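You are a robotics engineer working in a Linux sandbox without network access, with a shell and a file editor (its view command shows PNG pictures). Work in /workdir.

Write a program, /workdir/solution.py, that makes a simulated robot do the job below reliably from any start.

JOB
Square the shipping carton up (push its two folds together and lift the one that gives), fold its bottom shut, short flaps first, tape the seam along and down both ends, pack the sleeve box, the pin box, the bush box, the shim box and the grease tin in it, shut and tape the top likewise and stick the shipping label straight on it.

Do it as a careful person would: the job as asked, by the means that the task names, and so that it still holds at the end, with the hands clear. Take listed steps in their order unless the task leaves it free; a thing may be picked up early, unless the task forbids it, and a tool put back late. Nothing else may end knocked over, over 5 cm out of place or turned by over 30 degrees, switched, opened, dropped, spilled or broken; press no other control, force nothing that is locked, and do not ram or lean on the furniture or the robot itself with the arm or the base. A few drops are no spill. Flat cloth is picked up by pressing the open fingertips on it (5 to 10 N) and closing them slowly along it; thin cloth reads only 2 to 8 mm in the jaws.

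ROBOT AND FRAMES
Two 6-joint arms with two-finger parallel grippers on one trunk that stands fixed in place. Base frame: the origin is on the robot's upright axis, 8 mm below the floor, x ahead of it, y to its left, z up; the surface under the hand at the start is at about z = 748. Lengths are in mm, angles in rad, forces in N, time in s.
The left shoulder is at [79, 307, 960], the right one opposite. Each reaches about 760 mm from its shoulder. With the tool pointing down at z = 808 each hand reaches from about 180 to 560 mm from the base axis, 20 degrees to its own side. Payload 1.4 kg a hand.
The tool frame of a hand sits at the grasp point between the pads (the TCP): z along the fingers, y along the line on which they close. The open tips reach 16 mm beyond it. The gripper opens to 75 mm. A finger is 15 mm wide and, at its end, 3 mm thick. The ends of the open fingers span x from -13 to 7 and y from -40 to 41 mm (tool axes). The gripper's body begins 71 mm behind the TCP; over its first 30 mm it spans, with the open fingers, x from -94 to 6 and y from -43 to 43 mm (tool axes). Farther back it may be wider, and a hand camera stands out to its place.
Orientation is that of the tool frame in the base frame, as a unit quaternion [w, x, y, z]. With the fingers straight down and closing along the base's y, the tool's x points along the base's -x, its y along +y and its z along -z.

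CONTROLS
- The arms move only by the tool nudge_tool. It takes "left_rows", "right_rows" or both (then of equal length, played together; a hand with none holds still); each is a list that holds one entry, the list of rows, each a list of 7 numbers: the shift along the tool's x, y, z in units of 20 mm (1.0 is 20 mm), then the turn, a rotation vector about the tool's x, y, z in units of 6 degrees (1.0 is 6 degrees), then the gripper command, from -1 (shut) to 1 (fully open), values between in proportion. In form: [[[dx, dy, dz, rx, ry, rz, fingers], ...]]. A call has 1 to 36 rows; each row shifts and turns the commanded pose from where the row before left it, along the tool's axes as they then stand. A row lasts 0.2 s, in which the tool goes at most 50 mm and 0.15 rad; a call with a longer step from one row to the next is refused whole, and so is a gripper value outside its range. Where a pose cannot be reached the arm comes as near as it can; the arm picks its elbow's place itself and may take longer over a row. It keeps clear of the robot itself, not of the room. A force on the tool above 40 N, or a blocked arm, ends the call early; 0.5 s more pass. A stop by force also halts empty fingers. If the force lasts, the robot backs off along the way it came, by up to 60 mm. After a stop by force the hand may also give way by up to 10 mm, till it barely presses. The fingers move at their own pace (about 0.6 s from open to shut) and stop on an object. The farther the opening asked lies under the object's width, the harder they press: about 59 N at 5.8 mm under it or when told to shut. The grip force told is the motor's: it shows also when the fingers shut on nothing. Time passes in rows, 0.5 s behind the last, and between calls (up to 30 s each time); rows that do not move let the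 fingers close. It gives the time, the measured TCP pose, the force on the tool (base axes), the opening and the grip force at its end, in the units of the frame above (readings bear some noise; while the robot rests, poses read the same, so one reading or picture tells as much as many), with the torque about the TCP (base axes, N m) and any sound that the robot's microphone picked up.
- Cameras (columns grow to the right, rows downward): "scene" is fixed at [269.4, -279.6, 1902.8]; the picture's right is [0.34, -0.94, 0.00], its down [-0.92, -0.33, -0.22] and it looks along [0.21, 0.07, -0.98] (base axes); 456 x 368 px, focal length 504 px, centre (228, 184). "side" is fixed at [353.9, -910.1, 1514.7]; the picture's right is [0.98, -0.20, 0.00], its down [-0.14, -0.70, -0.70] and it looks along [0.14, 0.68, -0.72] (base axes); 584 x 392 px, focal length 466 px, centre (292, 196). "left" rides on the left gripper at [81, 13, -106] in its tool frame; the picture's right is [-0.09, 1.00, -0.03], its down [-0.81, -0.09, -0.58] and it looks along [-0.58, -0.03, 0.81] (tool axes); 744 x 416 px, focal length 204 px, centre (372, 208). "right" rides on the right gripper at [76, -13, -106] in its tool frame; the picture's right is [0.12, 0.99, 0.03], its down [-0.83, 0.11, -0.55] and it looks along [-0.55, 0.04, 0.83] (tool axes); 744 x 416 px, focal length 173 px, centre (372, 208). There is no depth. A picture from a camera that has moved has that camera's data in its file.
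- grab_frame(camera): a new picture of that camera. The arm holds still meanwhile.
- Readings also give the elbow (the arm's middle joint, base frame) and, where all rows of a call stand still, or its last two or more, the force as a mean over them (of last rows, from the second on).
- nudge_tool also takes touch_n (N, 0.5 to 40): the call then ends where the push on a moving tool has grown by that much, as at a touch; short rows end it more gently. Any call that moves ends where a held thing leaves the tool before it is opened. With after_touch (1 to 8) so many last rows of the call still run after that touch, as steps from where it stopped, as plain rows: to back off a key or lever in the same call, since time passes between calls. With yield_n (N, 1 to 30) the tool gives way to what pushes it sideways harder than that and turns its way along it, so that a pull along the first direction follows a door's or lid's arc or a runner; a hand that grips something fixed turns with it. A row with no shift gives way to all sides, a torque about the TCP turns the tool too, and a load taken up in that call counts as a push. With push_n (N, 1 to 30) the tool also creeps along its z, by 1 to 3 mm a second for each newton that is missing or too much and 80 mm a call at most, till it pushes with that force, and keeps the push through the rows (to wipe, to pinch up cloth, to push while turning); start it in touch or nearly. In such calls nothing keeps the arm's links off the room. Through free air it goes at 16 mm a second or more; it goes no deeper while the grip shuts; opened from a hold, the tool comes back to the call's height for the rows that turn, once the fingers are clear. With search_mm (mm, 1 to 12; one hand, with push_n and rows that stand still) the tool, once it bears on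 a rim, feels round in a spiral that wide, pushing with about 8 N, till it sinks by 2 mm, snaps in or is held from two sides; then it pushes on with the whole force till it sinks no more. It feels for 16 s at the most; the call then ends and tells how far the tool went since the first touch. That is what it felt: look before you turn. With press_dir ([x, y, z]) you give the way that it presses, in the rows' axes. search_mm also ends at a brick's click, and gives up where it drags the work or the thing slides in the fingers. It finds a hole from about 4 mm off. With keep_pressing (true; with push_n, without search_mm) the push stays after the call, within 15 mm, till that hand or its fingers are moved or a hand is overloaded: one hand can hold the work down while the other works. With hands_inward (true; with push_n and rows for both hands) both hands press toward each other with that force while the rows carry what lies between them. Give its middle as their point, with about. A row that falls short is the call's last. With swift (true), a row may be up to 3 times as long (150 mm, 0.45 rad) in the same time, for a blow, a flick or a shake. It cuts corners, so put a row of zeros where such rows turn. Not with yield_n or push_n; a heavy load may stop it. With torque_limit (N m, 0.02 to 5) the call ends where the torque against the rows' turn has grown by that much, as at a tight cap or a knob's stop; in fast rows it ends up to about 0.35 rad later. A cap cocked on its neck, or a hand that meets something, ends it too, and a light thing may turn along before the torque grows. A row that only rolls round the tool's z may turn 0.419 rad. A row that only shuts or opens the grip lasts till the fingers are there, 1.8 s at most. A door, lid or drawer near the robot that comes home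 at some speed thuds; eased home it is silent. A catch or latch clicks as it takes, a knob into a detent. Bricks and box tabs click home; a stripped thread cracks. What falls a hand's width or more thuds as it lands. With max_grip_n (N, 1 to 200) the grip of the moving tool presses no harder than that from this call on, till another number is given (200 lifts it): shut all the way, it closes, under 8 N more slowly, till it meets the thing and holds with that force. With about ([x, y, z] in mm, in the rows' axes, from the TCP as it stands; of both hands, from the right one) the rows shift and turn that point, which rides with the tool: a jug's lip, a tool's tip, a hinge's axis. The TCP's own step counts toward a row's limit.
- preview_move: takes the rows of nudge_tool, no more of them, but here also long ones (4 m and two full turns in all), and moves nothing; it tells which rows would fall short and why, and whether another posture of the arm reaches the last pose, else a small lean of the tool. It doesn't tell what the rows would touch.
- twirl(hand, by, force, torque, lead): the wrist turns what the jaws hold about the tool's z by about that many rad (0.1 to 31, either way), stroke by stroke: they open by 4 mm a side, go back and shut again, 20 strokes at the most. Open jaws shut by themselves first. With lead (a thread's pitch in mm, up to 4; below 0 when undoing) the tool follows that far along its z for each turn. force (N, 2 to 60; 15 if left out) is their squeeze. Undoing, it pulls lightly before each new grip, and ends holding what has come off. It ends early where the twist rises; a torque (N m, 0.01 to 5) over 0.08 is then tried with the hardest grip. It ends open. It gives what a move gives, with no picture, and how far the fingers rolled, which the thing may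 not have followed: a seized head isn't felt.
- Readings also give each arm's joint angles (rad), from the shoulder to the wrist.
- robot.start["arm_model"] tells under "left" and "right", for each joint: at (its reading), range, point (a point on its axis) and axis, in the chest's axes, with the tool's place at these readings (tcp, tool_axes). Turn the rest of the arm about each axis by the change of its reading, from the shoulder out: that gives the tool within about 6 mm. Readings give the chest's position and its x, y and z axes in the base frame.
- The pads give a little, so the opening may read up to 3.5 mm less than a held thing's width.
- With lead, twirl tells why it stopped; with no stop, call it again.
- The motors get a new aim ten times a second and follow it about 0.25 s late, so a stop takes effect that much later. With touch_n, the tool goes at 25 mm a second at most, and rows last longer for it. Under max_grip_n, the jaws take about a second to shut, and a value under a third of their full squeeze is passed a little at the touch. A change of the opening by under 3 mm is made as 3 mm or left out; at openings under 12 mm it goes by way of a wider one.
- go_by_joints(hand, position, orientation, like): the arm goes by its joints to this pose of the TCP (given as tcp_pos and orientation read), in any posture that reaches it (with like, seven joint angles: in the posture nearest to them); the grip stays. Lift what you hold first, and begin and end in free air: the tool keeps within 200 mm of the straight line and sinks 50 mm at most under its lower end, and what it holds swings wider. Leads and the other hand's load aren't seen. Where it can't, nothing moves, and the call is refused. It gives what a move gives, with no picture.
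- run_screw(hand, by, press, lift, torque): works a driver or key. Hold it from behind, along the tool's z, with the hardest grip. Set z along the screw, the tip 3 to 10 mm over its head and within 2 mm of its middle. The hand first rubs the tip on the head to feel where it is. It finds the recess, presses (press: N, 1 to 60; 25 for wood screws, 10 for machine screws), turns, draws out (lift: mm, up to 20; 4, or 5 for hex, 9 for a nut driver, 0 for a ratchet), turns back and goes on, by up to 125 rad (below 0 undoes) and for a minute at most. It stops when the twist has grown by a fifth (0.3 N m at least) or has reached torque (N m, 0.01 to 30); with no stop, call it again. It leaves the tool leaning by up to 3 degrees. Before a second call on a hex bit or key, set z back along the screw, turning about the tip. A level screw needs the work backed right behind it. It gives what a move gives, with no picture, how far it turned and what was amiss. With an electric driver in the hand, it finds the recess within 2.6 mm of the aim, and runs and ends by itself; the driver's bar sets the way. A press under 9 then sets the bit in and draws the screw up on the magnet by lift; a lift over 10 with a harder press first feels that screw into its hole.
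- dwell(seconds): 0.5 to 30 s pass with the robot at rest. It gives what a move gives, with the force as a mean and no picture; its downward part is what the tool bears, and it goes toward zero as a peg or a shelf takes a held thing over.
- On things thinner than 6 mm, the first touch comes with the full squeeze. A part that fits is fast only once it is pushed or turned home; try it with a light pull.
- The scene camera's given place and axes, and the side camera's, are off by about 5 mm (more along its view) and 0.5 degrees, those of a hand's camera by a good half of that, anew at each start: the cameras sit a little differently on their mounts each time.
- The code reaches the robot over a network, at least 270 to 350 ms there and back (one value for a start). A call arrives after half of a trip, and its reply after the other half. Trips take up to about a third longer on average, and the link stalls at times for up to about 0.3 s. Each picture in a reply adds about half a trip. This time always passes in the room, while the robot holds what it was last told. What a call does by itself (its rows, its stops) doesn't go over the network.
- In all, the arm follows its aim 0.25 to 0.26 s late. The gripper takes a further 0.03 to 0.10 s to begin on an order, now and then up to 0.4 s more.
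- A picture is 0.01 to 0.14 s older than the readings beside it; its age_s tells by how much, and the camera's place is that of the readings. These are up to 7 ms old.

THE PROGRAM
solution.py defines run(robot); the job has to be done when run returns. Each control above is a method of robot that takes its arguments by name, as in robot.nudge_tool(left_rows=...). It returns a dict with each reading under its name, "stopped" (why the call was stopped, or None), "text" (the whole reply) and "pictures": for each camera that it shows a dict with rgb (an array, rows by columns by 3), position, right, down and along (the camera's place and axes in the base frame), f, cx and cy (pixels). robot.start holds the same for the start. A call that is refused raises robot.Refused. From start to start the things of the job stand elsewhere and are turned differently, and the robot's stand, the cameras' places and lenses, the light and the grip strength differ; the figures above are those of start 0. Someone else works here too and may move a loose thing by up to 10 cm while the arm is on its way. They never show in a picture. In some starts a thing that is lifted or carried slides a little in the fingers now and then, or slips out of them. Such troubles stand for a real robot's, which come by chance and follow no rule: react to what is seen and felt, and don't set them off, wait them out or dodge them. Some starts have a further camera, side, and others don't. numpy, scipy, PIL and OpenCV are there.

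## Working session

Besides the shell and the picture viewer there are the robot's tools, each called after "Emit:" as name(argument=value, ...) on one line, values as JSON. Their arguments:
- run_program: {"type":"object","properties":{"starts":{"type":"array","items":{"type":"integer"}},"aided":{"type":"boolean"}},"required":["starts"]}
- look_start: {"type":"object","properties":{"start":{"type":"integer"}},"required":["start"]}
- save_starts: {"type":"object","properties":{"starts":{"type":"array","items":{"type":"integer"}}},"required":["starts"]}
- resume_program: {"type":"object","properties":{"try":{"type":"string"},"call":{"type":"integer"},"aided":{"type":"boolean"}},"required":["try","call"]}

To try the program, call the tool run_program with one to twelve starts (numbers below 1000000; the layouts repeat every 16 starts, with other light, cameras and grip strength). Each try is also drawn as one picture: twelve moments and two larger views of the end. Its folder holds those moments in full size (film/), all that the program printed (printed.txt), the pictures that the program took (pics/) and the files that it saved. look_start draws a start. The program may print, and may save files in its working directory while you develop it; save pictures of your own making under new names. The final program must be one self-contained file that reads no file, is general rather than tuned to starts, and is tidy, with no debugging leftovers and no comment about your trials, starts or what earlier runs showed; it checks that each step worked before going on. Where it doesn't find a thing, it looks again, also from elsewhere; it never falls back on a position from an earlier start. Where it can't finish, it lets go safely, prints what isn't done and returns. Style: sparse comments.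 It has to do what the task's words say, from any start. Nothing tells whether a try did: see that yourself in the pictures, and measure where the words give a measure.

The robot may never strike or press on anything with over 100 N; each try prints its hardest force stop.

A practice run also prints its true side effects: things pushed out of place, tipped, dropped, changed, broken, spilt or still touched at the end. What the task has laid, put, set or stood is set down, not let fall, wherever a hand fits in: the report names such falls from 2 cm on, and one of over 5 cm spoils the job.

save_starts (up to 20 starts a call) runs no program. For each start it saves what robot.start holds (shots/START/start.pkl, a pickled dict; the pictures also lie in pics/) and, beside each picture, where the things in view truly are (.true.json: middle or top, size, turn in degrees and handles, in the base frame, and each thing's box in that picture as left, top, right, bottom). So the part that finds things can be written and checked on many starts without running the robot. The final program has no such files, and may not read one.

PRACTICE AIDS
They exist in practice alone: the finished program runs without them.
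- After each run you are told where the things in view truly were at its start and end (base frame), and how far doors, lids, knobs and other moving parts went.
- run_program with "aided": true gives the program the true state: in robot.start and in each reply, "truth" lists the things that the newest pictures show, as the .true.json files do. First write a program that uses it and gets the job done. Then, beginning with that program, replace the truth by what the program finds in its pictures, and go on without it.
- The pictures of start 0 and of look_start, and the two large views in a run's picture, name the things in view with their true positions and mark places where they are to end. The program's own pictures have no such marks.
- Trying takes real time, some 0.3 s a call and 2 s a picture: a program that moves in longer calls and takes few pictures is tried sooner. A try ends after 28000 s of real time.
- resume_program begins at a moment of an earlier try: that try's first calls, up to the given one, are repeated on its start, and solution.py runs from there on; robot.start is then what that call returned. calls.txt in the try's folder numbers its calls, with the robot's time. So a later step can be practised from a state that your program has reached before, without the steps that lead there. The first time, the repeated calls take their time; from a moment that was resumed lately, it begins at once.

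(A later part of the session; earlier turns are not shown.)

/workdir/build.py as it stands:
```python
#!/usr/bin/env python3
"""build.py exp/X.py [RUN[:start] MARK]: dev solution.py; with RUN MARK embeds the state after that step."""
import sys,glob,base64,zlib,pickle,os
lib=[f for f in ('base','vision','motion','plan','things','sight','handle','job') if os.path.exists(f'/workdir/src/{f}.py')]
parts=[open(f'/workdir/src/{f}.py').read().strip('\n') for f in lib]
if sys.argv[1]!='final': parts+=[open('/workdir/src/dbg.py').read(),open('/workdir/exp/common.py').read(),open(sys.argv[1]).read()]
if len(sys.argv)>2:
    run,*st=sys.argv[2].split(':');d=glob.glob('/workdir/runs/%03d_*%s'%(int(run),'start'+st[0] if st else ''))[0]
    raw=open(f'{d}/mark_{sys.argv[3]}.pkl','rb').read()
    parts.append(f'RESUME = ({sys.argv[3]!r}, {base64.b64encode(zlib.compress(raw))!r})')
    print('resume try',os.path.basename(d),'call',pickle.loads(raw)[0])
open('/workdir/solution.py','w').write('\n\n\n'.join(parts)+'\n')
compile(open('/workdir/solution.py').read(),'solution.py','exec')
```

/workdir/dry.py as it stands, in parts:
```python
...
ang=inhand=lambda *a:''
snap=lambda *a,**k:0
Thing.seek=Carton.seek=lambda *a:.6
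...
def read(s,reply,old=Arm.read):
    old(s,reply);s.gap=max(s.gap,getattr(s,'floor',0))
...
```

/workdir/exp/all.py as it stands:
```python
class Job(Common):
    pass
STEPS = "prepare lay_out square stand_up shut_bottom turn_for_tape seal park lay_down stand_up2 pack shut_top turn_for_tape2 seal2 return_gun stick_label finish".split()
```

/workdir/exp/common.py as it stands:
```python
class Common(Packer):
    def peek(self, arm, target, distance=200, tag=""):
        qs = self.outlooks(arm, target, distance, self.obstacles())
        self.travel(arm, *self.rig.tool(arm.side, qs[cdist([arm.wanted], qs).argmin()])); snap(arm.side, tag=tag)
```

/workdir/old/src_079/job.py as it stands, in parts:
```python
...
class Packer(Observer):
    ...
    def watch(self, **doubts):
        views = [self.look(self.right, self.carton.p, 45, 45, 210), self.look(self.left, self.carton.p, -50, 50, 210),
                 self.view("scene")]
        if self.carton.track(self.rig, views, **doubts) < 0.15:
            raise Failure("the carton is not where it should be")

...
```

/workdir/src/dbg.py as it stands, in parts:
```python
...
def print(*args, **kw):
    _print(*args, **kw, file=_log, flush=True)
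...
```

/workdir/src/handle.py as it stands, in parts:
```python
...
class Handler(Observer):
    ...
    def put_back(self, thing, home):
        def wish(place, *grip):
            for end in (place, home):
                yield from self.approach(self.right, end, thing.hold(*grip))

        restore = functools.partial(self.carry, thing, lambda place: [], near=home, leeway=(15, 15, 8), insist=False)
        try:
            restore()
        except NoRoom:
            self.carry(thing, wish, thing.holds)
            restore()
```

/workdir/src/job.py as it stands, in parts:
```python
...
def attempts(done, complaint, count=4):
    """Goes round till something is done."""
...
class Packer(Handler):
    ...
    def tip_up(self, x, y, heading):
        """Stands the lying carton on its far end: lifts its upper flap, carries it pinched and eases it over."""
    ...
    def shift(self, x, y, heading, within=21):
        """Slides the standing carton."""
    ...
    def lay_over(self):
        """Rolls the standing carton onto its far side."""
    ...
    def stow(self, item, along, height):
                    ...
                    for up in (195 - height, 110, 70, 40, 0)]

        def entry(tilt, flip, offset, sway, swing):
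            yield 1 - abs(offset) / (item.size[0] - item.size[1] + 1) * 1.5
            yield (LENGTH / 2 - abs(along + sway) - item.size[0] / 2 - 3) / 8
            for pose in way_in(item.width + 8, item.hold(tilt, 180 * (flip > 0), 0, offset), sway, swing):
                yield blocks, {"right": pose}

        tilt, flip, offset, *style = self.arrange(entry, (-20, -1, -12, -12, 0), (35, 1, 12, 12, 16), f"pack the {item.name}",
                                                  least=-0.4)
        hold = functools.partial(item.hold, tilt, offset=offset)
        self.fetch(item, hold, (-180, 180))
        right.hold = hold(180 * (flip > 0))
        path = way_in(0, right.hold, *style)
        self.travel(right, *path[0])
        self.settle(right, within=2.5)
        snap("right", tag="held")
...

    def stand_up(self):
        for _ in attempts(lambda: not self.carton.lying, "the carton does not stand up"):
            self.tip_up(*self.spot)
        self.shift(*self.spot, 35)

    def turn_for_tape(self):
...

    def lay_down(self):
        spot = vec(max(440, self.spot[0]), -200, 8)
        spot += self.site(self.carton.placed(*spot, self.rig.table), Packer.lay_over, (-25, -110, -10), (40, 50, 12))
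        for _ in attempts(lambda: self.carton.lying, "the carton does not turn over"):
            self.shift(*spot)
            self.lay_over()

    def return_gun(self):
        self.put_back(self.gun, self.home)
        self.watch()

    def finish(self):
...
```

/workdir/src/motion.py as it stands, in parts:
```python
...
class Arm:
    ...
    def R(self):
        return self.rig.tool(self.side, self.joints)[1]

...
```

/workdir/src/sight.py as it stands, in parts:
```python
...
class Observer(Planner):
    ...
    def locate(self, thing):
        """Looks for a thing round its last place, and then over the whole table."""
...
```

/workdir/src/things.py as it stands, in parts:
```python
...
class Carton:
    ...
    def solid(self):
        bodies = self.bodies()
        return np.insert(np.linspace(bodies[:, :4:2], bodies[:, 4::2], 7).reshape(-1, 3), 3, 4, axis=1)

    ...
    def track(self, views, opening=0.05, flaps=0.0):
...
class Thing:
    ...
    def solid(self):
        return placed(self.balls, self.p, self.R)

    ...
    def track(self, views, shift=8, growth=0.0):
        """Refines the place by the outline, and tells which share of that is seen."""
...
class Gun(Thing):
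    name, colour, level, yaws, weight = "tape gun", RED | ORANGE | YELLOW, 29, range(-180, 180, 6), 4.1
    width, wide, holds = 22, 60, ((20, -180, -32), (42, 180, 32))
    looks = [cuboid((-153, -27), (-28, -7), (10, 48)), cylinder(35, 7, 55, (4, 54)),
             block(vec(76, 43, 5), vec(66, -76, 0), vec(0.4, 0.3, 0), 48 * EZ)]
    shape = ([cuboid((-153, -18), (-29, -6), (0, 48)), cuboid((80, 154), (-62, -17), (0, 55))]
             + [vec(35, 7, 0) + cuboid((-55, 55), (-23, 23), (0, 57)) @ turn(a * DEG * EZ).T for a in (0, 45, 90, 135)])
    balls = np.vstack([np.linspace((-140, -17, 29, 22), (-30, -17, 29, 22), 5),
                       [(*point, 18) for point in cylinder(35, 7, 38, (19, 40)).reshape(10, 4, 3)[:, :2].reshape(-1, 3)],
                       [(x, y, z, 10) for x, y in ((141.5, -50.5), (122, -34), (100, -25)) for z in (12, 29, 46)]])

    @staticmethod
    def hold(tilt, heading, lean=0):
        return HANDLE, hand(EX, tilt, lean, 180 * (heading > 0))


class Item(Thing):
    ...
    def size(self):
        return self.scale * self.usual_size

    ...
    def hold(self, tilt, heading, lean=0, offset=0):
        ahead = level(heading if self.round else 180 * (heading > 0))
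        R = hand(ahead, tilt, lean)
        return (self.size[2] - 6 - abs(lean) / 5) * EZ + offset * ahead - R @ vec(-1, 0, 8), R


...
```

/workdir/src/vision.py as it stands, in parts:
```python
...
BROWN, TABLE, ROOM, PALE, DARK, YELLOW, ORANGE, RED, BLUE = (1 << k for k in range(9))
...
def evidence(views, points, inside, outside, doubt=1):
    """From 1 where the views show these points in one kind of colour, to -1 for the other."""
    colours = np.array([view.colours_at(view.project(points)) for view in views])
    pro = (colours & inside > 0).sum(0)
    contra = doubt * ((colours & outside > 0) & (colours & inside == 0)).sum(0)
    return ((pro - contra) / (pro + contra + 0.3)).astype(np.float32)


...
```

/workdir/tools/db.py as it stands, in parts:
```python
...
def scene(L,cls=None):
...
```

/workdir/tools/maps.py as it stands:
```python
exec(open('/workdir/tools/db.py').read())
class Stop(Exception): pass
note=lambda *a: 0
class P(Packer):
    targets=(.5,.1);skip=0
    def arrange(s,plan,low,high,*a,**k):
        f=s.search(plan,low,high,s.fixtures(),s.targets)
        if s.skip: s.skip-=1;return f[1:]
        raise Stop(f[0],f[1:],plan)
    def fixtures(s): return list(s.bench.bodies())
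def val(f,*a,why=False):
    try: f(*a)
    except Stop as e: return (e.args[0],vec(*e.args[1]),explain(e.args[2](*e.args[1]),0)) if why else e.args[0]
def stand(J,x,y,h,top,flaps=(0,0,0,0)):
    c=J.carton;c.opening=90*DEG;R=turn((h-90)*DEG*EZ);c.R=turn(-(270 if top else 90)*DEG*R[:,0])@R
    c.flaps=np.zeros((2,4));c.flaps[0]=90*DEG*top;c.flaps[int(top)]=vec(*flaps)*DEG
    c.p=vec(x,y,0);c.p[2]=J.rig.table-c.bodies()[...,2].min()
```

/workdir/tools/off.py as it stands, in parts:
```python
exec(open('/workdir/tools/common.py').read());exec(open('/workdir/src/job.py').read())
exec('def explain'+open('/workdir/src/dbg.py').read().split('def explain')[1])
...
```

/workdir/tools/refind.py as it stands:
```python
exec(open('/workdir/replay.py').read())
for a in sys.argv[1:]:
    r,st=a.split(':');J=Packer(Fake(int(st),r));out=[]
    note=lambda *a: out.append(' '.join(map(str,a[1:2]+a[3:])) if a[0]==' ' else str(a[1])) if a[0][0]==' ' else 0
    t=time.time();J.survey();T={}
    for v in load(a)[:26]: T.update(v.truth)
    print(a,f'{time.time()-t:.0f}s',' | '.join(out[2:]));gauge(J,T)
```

```bash
cd /workdir && python3 - <<'E'
s=open('src/things.py').read()
s=s.replace('''    @staticmethod
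    def hold(tilt, heading, lean=0):''','''    def track(self, views, *doubts):
        seen = super().track(views, *doubts)
        handle = self.p + np.linspace((-145, -17.5, 29), (-60, -17.5, 29), 12) @ self.R.T
        return seen * (1 + evidence(views, handle, RED | ORANGE, YELLOW | self.ground).mean()) / 2

    @staticmethod
    def hold(tilt, heading, lean=0):''')
open('src/things.py','w').write(s)
s=open('src/job.py').read()
s=s.replace("(-20, -1, -12, -12, 0), (35, 1, 12, 12, 16)","(10, -1, -12, -12, 0), (35, 1, 12, 12, 16)")
s=s.replace('''        for _ in attempts(lambda: not self.carton.lying, "the carton does not stand up"):
            self.tip_up(*self.spot)
        self.shift(*self.spot, 35)
''','''        spot = self.spot + (0, 0, turned)
        for _ in attempts(lambda: not self.carton.lying, "the carton does not stand up"):
            self.tip_up(*spot)
        self.shift(*spot, 35)
''').replace("def stand_up(self):","def stand_up(self, turned=0):")
open('src/job.py','w').write(s)
E
export OMP_NUM_THREADS=1; python3 tools/refind.py 84:29 79:0 84:24 80:22 79:14 2>&1 | cut -d'|' -f4,5 &  ./dry.py 84:24:stand_up2 --to=pack; wait
cat > /tmp/t.py <<'E'
exec(open('/workdir/tools/maps.py').read())
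J=scene(8,P);J.targets=(.7,.5)
shim,tin,sleeve,pin,bush=J.items
for x,y in ((420,-185),(457,-148)):
  for h in (1,6,11,16):
        stand(J,x,y,h,1)
        out=['%5.2f'%val(J.stow,i,a,z) for i,a,z in ((sleeve,-46,7.4),(pin,46,7.4),(bush,-64,35),(shim,61,35))]+['%5.2f'%val(J.fold_short_flaps,102)]
        stand(J,x,y,h,1,(0,60,0,60));out+=['%5.2f'%val(J.fold_long_flaps,38)];J.skip=1;out+=['%5.2f'%val(J.fold_long_flaps,38)]
        stand(J,x,y,h,0);out+=['| %5.2f'%val(J.fold_short_flaps,150)]
        stand(J,x,y,h,0,(0,88,0,88));out+=['%5.2f'%val(J.fold_long_flaps)]
        print(x,y,h,*out)
E
python3 /tmp/t.py
```

```text
84:24:stand_up2 pac4 SL pac0 PI pac-4 FAIL pack: there is no room to pack the grease tin 51c 123s cpu13
 [[0.42, 0.0], [0.51, 0.0], [0.55, 0.55], [0.52, 0.56], [0.48, 0.0], [0.56, 0.08]] | tape gun 0.55 0.55 1.000 
 [[0.4, 0.0], [0.49, 0.0], [0.53, 0.59], [0.41, 0.0], [0.53, 0.24], [0.49, 0.24]] | tape gun 0.53 0.59 1.000 
 [[0.49, 0.13], [0.48, 0.14], [0.45, 0.01], [0.49, 0.55], [0.45, 0.55], [0.44, 0.16]] | tape gun 0.49 0.55 1.000 
 [[0.38, 0.0], [0.44, 0.0], [0.53, 0.48], [0.42, 0.48], [0.46, 0.1], [0.48, 0.1]] | tape gun 0.53 0.48 1.000 
 [[0.48, 0.0], [0.45, 0.0], [0.44, 0.0], [0.5, 0.56], [0.52, 0.56], [0.47, 0.06]] | tape gun 0.52 0.56 1.000 
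420 -185 1  0.46  0.11  0.61  0.53  0.95  0.87  0.37 |  0.39  0.76
420 -185 6  0.41  0.16  0.61  0.56  0.91  0.90  0.37 |  0.46  0.76
420 -185 11  0.34  0.22  0.60  0.60  0.90  0.85  0.38 |  0.46  0.73
420 -185 16  0.31  0.28  0.60  0.60  0.90  0.90  0.38 |  0.36  0.52
457 -148 1  0.46  0.08  0.61  0.42  0.95  0.67  0.37 |  0.45  0.76
457 -148 6  0.38  0.12  0.61  0.54  0.92  0.87  0.38 |  0.52  0.76
457 -148 11  0.39  0.18  0.61  0.58  0.90  0.78  0.38 |  0.46  0.75
457 -148 16  0.30  0.23  0.61  0.60  0.94  0.95  0.37 |  0.40  0.70
```

```bash
cd /workdir && python3 - <<'E'
s=open('src/job.py').read()
s=s.replace('''            yield 1 - abs(offset) / (item.size[0] - item.size[1] + 1) * 1.5
''','''            yield 1 - abs(offset) / 2
''').replace("(10, -1, -12, -12, 0), (35, 1, 12, 12, 16)","(8, -1, -1, -12, 0), (30, 1, 1, 12, 16)")
s=s.replace('''    def lay_down(self):''','''    def turn_over(self):''').replace('''            self.lay_over()
''','''            self.lay_over()
        self.stand_up(12)
''')
s=s.replace('''        self.put_back(self.gun, self.home)
        self.watch()
''','''        gun, home = self.gun, self.home
        for _ in attempts(lambda: not self.right.load and np.abs(gun.solid() - home.solid()).max() < 40, "the gun is not back"):
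            self.put_back(gun, home)
            self.locate(gun)
        self.watch()
''')
open('src/job.py','w').write(s)
s=open('src/things.py').read()
s=s.replace("+ offset * ahead -","+ offset * (self.size[0] - self.size[1]) / 3.3 * ahead -")
open('src/things.py','w').write(s)
s=open('src/handle.py').read()
s=s.replace("leeway=(15, 15, 8)","leeway=(12, 12, 7)")
open('src/handle.py','w').write(s)
E
sed -i 's/lay_down stand_up2/turn_over/' exp/all.py; time ./dryall
```

```text
0 GR SL PI TA CRASH square: AttributeError("'FakeView' object has no attribute 'colours_at'") line (139, 'evidence') 34c 73s cpu7
1 BU site[37.6 -0.8  0. ]0.72 sli squ5 sta fol4 fol mov CRASH seal: AttributeError("'FakeView' object has no attribute 'colours_at'") line (139, 'evidence') 85c 242s cpu16
2 PI3 squ sta fol4 fol mov CRASH seal: AttributeError("'FakeView' object has no attribute 'colours_at'") line (139, 'evidence') 77c 221s cpu13
3 GR SL squ sta fol4 fol mov TA CRASH seal: AttributeError("'FakeView' object has no attribute 'colours_at'") line (139, 'evidence') 88c 249s cpu13
4 SH GR SL squ sta fol5 fol mov TA CRASH seal: AttributeError("'FakeView' object has no attribute 'colours_at'") line (139, 'evidence') 99c 269s cpu15
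5 site[-18.2 -37.2   0.8]0.6 site[65.6  0.3  0. ]0.67 sli squ sta fol1 fol6 mov6 TA CRASH seal: AttributeError("'FakeView' object has no attribute 'colours_at'") line (139, 'evidence') 76c 227s cpu27
6 squ sta fol4 fol mov TA CRASH seal: AttributeError("'FakeView' object has no attribute 'colours_at'") line (139, 'evidence') 66c 205s cpu15
7 TA CRASH square: AttributeError("'FakeView' object has no attribute 'colours_at'") line (139, 'evidence') 1c 3s cpu7
8 SL2 BU squ sta fol4 fol mov TA CRASH seal: AttributeError("'FakeView' object has no attribute 'colours_at'") line (139, 'evidence') 88c 247s cpu17
9 GR SL site[-52.9  12.2   0. ]0.69 TA CRASH square: AttributeError("'FakeView' object has no attribute 'colours_at'") line (139, 'evidence') 23c 50s cpu5
10 GR BU TA CRASH square: AttributeError("'FakeView' object has no attribute 'colours_at'") line (139, 'evidence') 23c 54s cpu6
11 GR SL PI squ sta fol5 fol mov TA4 CRASH seal: AttributeError("'FakeView' object has no attribute 'colours_at'") line (139, 'evidence') 100c 276s cpu12
12 SL BU GR TA CRASH square: AttributeError("'FakeView' object has no attribute 'colours_at'") line (139, 'evidence') 34c 78s cpu8
13 PI BU site[112.   63.2   0. ]0.54 sli squ7 sta fol5 fol mov TA CRASH seal: AttributeError("'FakeView' object has no attribute 'colours_at'") line (139, 'evidence') 98c 279s cpu14
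14 BU GR squ sta fol5 fol mov TA CRASH seal: AttributeError("'FakeView' object has no attribute 'colours_at'") line (139, 'evidence') 90c 253s cpu9
15 GR SL squ sta fol4 fol mov TA CRASH seal: AttributeError("'FakeView' object has no attribute 'colours_at'") line (139, 'evidence') 88c 246s cpu13
real	1m46.743s
user	3m20.345s
sys	0m0.883s
```

```bash
cd /workdir && sed -i 's/^snap=lambda \*a,\*\*k:0/snap=lambda *a,**k:0;evidence=lambda *a:np.ones(1)/' dry.py && ./build.py exp/all.py && (./dryall > /tmp/dryall.txt 2>&1 &)
```

```text
(no output)
```

Emit:
run_program(starts=[29,40], aided=true)

```text
start 29: the program ran to its end; ended at 736 s after 295 calls; force stops 0; side effects: none; picture: runs/085_start29/film.png
truly, at the start (base frame, mm): shipping carton middle [320.0, -278.0, 733.0], turned -86.0 degrees; sleeve box middle [295.0, 148.0, 745.0], turned 82.0 degrees; shipping carton inside top [278.0, -281.0, 810.0], turned -86.0 degrees; pin box middle [274.0, -9.0, 745.0], turned -126.0 degrees; bush box middle [305.0, -85.0, 747.0], turned -161.0 degrees; shim box middle [399.0, 52.0, 744.0], turned 124.0 degrees; grease tin middle [394.0, 139.0, 745.0], turned -50.0 degrees; shipping label middle [522.0, -1.0, 807.0], turned -99.0 degrees; shipping carton left wall middle [318.0, -243.0, 740.0], turned to 2.0 degrees (shut 90.0, open 0.0); shipping carton left bottom flap middle [236.0, -249.0, 740.0], turned to 0.0 degrees (shut 90.0, open 0.0); shipping carton front bottom flap middle [234.0, -284.0, 733.0], turned to 0.0 degrees (shut 90.0, open 0.0); shipping carton left top flap middle [400.0, -237.0, 740.0], turned to 0.0 degrees (shut 90.0, open 0.0); shipping carton front top flap middle [407.0, -272.0, 733.0], turned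 to 0.0 degrees (shut 90.0, open 0.0); shipping carton back wall middle [331.0, -428.0, 742.0], turned to 178.0 degrees (shut 90.0, open 0.0); shipping carton back bottom flap middle [244.0, -434.0, 742.0], turned to 0.0 degrees (shut 90.0, open 0.0); shipping carton back top flap middle [417.0, -422.0, 742.0], turned to 0.0 degrees (shut 90.0, open 0.0)
truly, at the end (base frame, mm): shipping carton middle [324.0, -165.0, 855.0], turned -165.0 degrees; sleeve box middle [295.0, 148.0, 745.0], turned 82.0 degrees; shipping carton inside top [343.0, -239.0, 897.0], turned -165.0 degrees; pin box middle [314.0, 241.0, 745.0], turned 4.0 degrees; bush box middle [417.0, 219.0, 747.0], turned 89.0 degrees; shim box middle [399.0, 52.0, 744.0], turned 124.0 degrees; grease tin middle [394.0, 139.0, 745.0], turned -50.0 degrees; shipping label middle [523.0, 2.0, 807.0], turned -100.0 degrees; shipping carton back bottom flap middle [311.0, -317.0, 942.0], turned to 1.3 degrees (shut 90.0, open 0.0); shipping carton right bottom flap middle [211.0, -270.0, 938.0], turned to 3.3 degrees (shut 90.0, open 0.0); shipping carton front bottom flap middle [321.0, -156.0, 941.0], turned to -14.4 degrees (shut 90.0, open 0.0); shipping carton left bottom flap middle [422.0, -213.0, 938.0], turned to 5.7 degrees (shut 90.0, open 0.0); shipping carton back wall middle [311.0, -318.0, 855.0], turned to 110.0 degrees (shut 90.0, open 0.0); shipping carton right wall middle [209.0, -270.0, 855.0], turned to 70.0 degrees (shut 90.0, open 0.0); shipping carton left wall middle [426.0, -214.0, 855.0], turned to 70.0 degrees (shut 90.0, open 0.0); shipping carton back top flap middle [311.0, -318.0, 769.0], turned to -0.2 degrees (shut 90.0, open 0.0)
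truly, parts that move: shipping carton left wall turns from 90 (shut) to 0 (open) degrees: 2 at the start, 2 to 135 on the way, 70 at the end; shipping carton left bottom flap turns from 90 (shut) to 0 (open) degrees: 0 at the start, 0 to 20.9 on the way, 5.7 at the end; shipping carton front bottom flap turns from 90 (shut) to 0 (open) degrees: 0 at the start, -29.5 to 6.4 on the way, -14.4 at the end; shipping carton left top flap turns from 90 (shut) to 0 (open) degrees: 0 at the start, 0 to 1.4 on the way, 1.1 at the end; shipping carton front top flap turns from 90 (shut) to 0 (open) degrees: 0 at the start, -0.7 to 1.3 on the way, 0.6 at the end; shipping carton back wall turns from 90 (shut) to 0 (open) degrees: 178 at the start, 45 to 178 on the way, 110 at the end; shipping carton back bottom flap turns from 90 (shut) to 0 (open) degrees: 0 at the start, -10.8 to 1.3 on the way, 1.3 at the end; shipping carton back top flap turns from 90 (shut) to 0 (open) degrees: 0 at the start, -0.7 to 0 on the way, -0.2 at the end

start 40: the program ran to its end; ended at 929 s after 403 calls; force stops 0; side effects: none; picture: runs/085_start40/film.png
truly, at the start (base frame, mm): sleeve box middle [582.0, 61.0, 757.0], turned 64.0 degrees; shipping carton inside top [488.0, -93.0, 822.0], turned -105.0 degrees; pin box middle [452.0, 152.0, 757.0], turned 93.0 degrees; bush box middle [462.0, 58.0, 759.0], turned -179.0 degrees; shim box middle [529.0, 276.0, 756.0], turned 32.0 degrees; grease tin middle [654.0, 263.0, 759.0], turned 18.0 degrees; shipping label middle [732.0, 102.0, 819.0], turned -60.0 degrees; shipping carton front bottom flap middle [445.0, -81.0, 745.0], turned to 0.0 degrees (shut 90.0, open 0.0); shipping carton left bottom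 flap middle [458.0, -48.0, 752.0], turned to 0.0 degrees (shut 90.0, open 0.0); shipping carton back bottom flap middle [406.0, -226.0, 754.0], turned to 0.0 degrees (shut 90.0, open 0.0); shipping carton right bottom flap middle [401.0, -261.0, 748.0], turned to -0.0 degrees (shut 90.0, open 0.0); shipping carton left wall middle [538.0, -70.0, 752.0], turned to 2.0 degrees (shut 90.0, open 0.0); shipping carton back wall middle [489.0, -248.0, 754.0], turned to 178.0 degrees (shut 90.0, open 0.0); shipping carton right wall middle [480.0, -282.0, 748.0], turned to 2.0 degrees (shut 90.0, open 0.0); shipping carton left top flap middle [617.0, -91.0, 752.0], turned to 0.0 degrees (shut 90.0, open 0.0); shipping carton front top flap middle [612.0, -126.0, 745.0], turned to 0.0 degrees (shut 90.0, open 0.0)
truly, at the end (base frame, mm): shipping carton middle [517.0, -124.0, 793.0], turned -74.0 degrees; sleeve box middle [430.0, -103.0, 765.0], turned 106.0 degrees; shipping carton inside top [443.0, -145.0, 751.0], turned -74.0 degrees; pin box middle [453.0, -190.0, 765.0], turned 107.0 degrees; bush box middle [580.0, 204.0, 759.0], turned 134.0 degrees; shim box middle [529.0, 276.0, 756.0], turned 32.0 degrees; grease tin middle [654.0, 263.0, 759.0], turned 18.0 degrees; shipping label middle [732.0, 102.0, 819.0], turned -60.0 degrees; shipping carton back top flap middle [369.0, -163.0, 880.0], turned to 0.1 degrees (shut 90.0, open 0.0); shipping carton right top flap middle [474.0, -251.0, 876.0], turned to 0.0 degrees (shut 90.0, open 0.0); shipping carton front top flap middle [517.0, -124.0, 880.0], turned to -0.1 degrees (shut 90.0, open 0.0); shipping carton left top flap middle [411.0, -35.0, 876.0], turned to -1.1 degrees (shut 90.0, open 0.0); shipping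 carton back wall middle [368.0, -163.0, 793.0], turned to 88.6 degrees (shut 90.0, open 0.0); shipping carton right wall middle [474.0, -251.0, 793.0], turned to 91.4 degrees (shut 90.0, open 0.0); shipping carton right bottom flap middle [464.0, -214.0, 749.0], turned to 89.9 degrees (shut 90.0, open 0.0); shipping carton back bottom flap middle [405.0, -153.0, 745.0], turned to 90.3 degrees (shut 90.0, open 0.0)
truly, parts that move: shipping carton front bottom flap turns from 90 (shut) to 0 (open) degrees: 0 at the start, -1.1 to 90.4 on the way, 90.2 at the end; shipping carton left bottom flap turns from 90 (shut) to 0 (open) degrees: 0 at the start, 0 to 153.1 on the way, 89.9 at the end; shipping carton back bottom flap turns from 90 (shut) to 0 (open) degrees: 0 at the start, -1.5 to 90.4 on the way, 90.3 at the end; shipping carton right bottom flap turns from 90 (shut) to 0 (open) degrees: -0 at the start, -0 to 155.2 on the way, 89.9 at the end; shipping carton left wall turns from 90 (shut) to 0 (open) degrees: 2 at the start, 2 to 92.4 on the way, 91.4 at the end; shipping carton back wall turns from 90 (shut) to 0 (open) degrees: 178 at the start, 45 to 178 on the way, 88.6 at the end; shipping carton right wall turns from 90 (shut) to 0 (open) degrees: 2 at the start, 2 to 135 on the way, 91.4 at the end; shipping carton left top flap turns from 90 (shut) to 0 (open) degrees: 0 at the start, -1.1 to 0 on the way, -1.1 at the end
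```

```bash
cd /workdir; cat /tmp/dryall.txt; cat > ls_ <<'E'
#!/bin/bash
/workdir/lg "$@" | grep -E '^(####|==|FAIL|MISSED|STOP|SHORT|cannot|travel again|site)' | sed -E 's/^== ([a-z_2]*) call ([0-9]*) t [0-9]* ?/\1@\2/' | cut -c1-330 | tr '\n' ' ' | sed 's/####/\n####/g'; echo
E
chmod +x ls_; ./ls_
```

```text
0 GR SL PI TA SL squ sta fol4 fol mov TA tap TA mov mov sta pac3 SL pac3 PI pac-4 FAIL pack: there is no room to pack the grease tin 257c 682s cpu44
1 BU site[37.6 -0.8  0. ]0.72 sli squ5 sta fol4 fol mov tap TA site[  5.1 -51.4   0.3]0.7 mov mov sta pac3 SL pac3 pac-4 FAIL pack: there is no room to pack the grease tin 200c 572s cpu44
2 PI3 squ sta fol4 fol mov tap TA mov mov sta pac2 pac3 PI pac-4 FAIL pack: there is no room to pack the grease tin 192c 540s cpu36
3 GR SL squ sta fol4 fol mov TA tap TA mov mov sta pac2 SL3 pac2 pac-4 FAIL pack: there is no room to pack the grease tin 212c 592s cpu37
4 SH GR SL squ sta fol5 fol mov TA tap TA mov mov sta pac4 cannotsleeve boxleft-0.27 cannotsleeve boxright-2.45 BU SL pac2 PI pac-4 FAIL pack: there is no room to pack the grease tin 249c 668s cpu57
5 site[-18.2 -37.2   0.8]0.6 site[65.6  0.3  0. ]0.67 sli squ sta fol1 fol6 mov6 TA tap TA site[  5.7 -46.3  -0.1]0.71 mov mov sta pac2 SL pac3 pac-4 FAIL pack: there is no room to pack the grease tin 203c 574s cpu69
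6 squ sta fol4 fol mov TA tap TA mov mov sta pac3 SL pac3 PI pac-4 FAIL pack: there is no room to pack the grease tin 204c 583s cpu35
7 TA squ6 sta fol5 fol mov TA tap TA mov mov sta pac2 pac2 PI pac-4 FAIL pack: there is no room to pack the grease tin 205c 579s cpu36
8 SL2 BU squ sta fol4 fol mov TA tap TA mov mov sta pac3 SL pac2 PI pac-4 FAIL pack: there is no room to pack the grease tin 224c 610s cpu40
9 GR SL site[-52.9  12.2   0. ]0.69 TA sli squ sta fol4 fol mov TA tap TA mov mov sta pac2 SL pac3 pac-4 FAIL pack: there is no room to pack the grease tin 233c 632s cpu42
10 GR BU TA squ sta fol4 fol mov TA tap TA mov mov sta pac3 pac3 PI pac-4 FAIL pack: there is no room to pack the grease tin 225c 626s cpu44
11 GR SL PI squ sta fol5 fol mov TA4 tap TA mov mov sta pac3 SL pac3 PI pac-4 FAIL pack: there is no room to pack the grease tin 239c 656s cpu38
12 SL BU GR TA GR squ sta fol4 fol mov TA tap TA mov mov sta pac3 SL3 pac3 pac-4 FAIL pack: there is no room to pack the grease tin 245c 659s cpu41
13 PI BU site[112.   63.2   0. ]0.54 sli squ7 sta fol5 fol mov TA tap TA site[ 20.2 -63.2   3.2]0.66 mov SH mov sta6 pac2 pac2 PI pac-4 FAIL pack: there is no room to pack the grease tin 235c 650s cpu47
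14 BU GR squ sta fol5 fol mov TA tap TA mov mov sta pac3 pac3 PI pac-4 FAIL pack: there is no room to pack the grease tin 215c 589s cpu28
15 GR SL squ sta fol4 fol mov TA tap TA site[ -1.  -38.5   0.7]0.72 mov mov6 sta pac3 pac3 pac-4 FAIL pack: there is no room to pack the grease tin 201c 554s cpu36

#### 085_start29 prepare@52 lay_out@84 site [139.9  36.1   0. ] 0.51 square@224 stand_up@240 FAIL shut_bottom ['shut_bottom:1746', 'watch:1221'] Failure('the carton is not to be made out') fail@295 
#### 085_start40 prepare@52 lay_out@93 square@115 stand_up@127 shut_bottom@165 turn_for_tape@182 seal@247................(snap) park@258 turn_over@309 FAIL pack ['pack:1759', 'repeat:1229', 'stow:1779', 'arrange:1262', 'adopt:748'] NoRoom('there is no room to pack the grease tin') fail@403 
```

```bash
cd /workdir && wc -l src/*.py exp/common.py exp/all.py
```

```text
   128 src/base.py
   117 src/dbg.py
   202 src/handle.py
   561 src/job.py
   204 src/motion.py
   229 src/plan.py
   132 src/sight.py
   262 src/things.py
   256 src/vision.py
     4 exp/common.py
     3 exp/all.py
  2098 total
```

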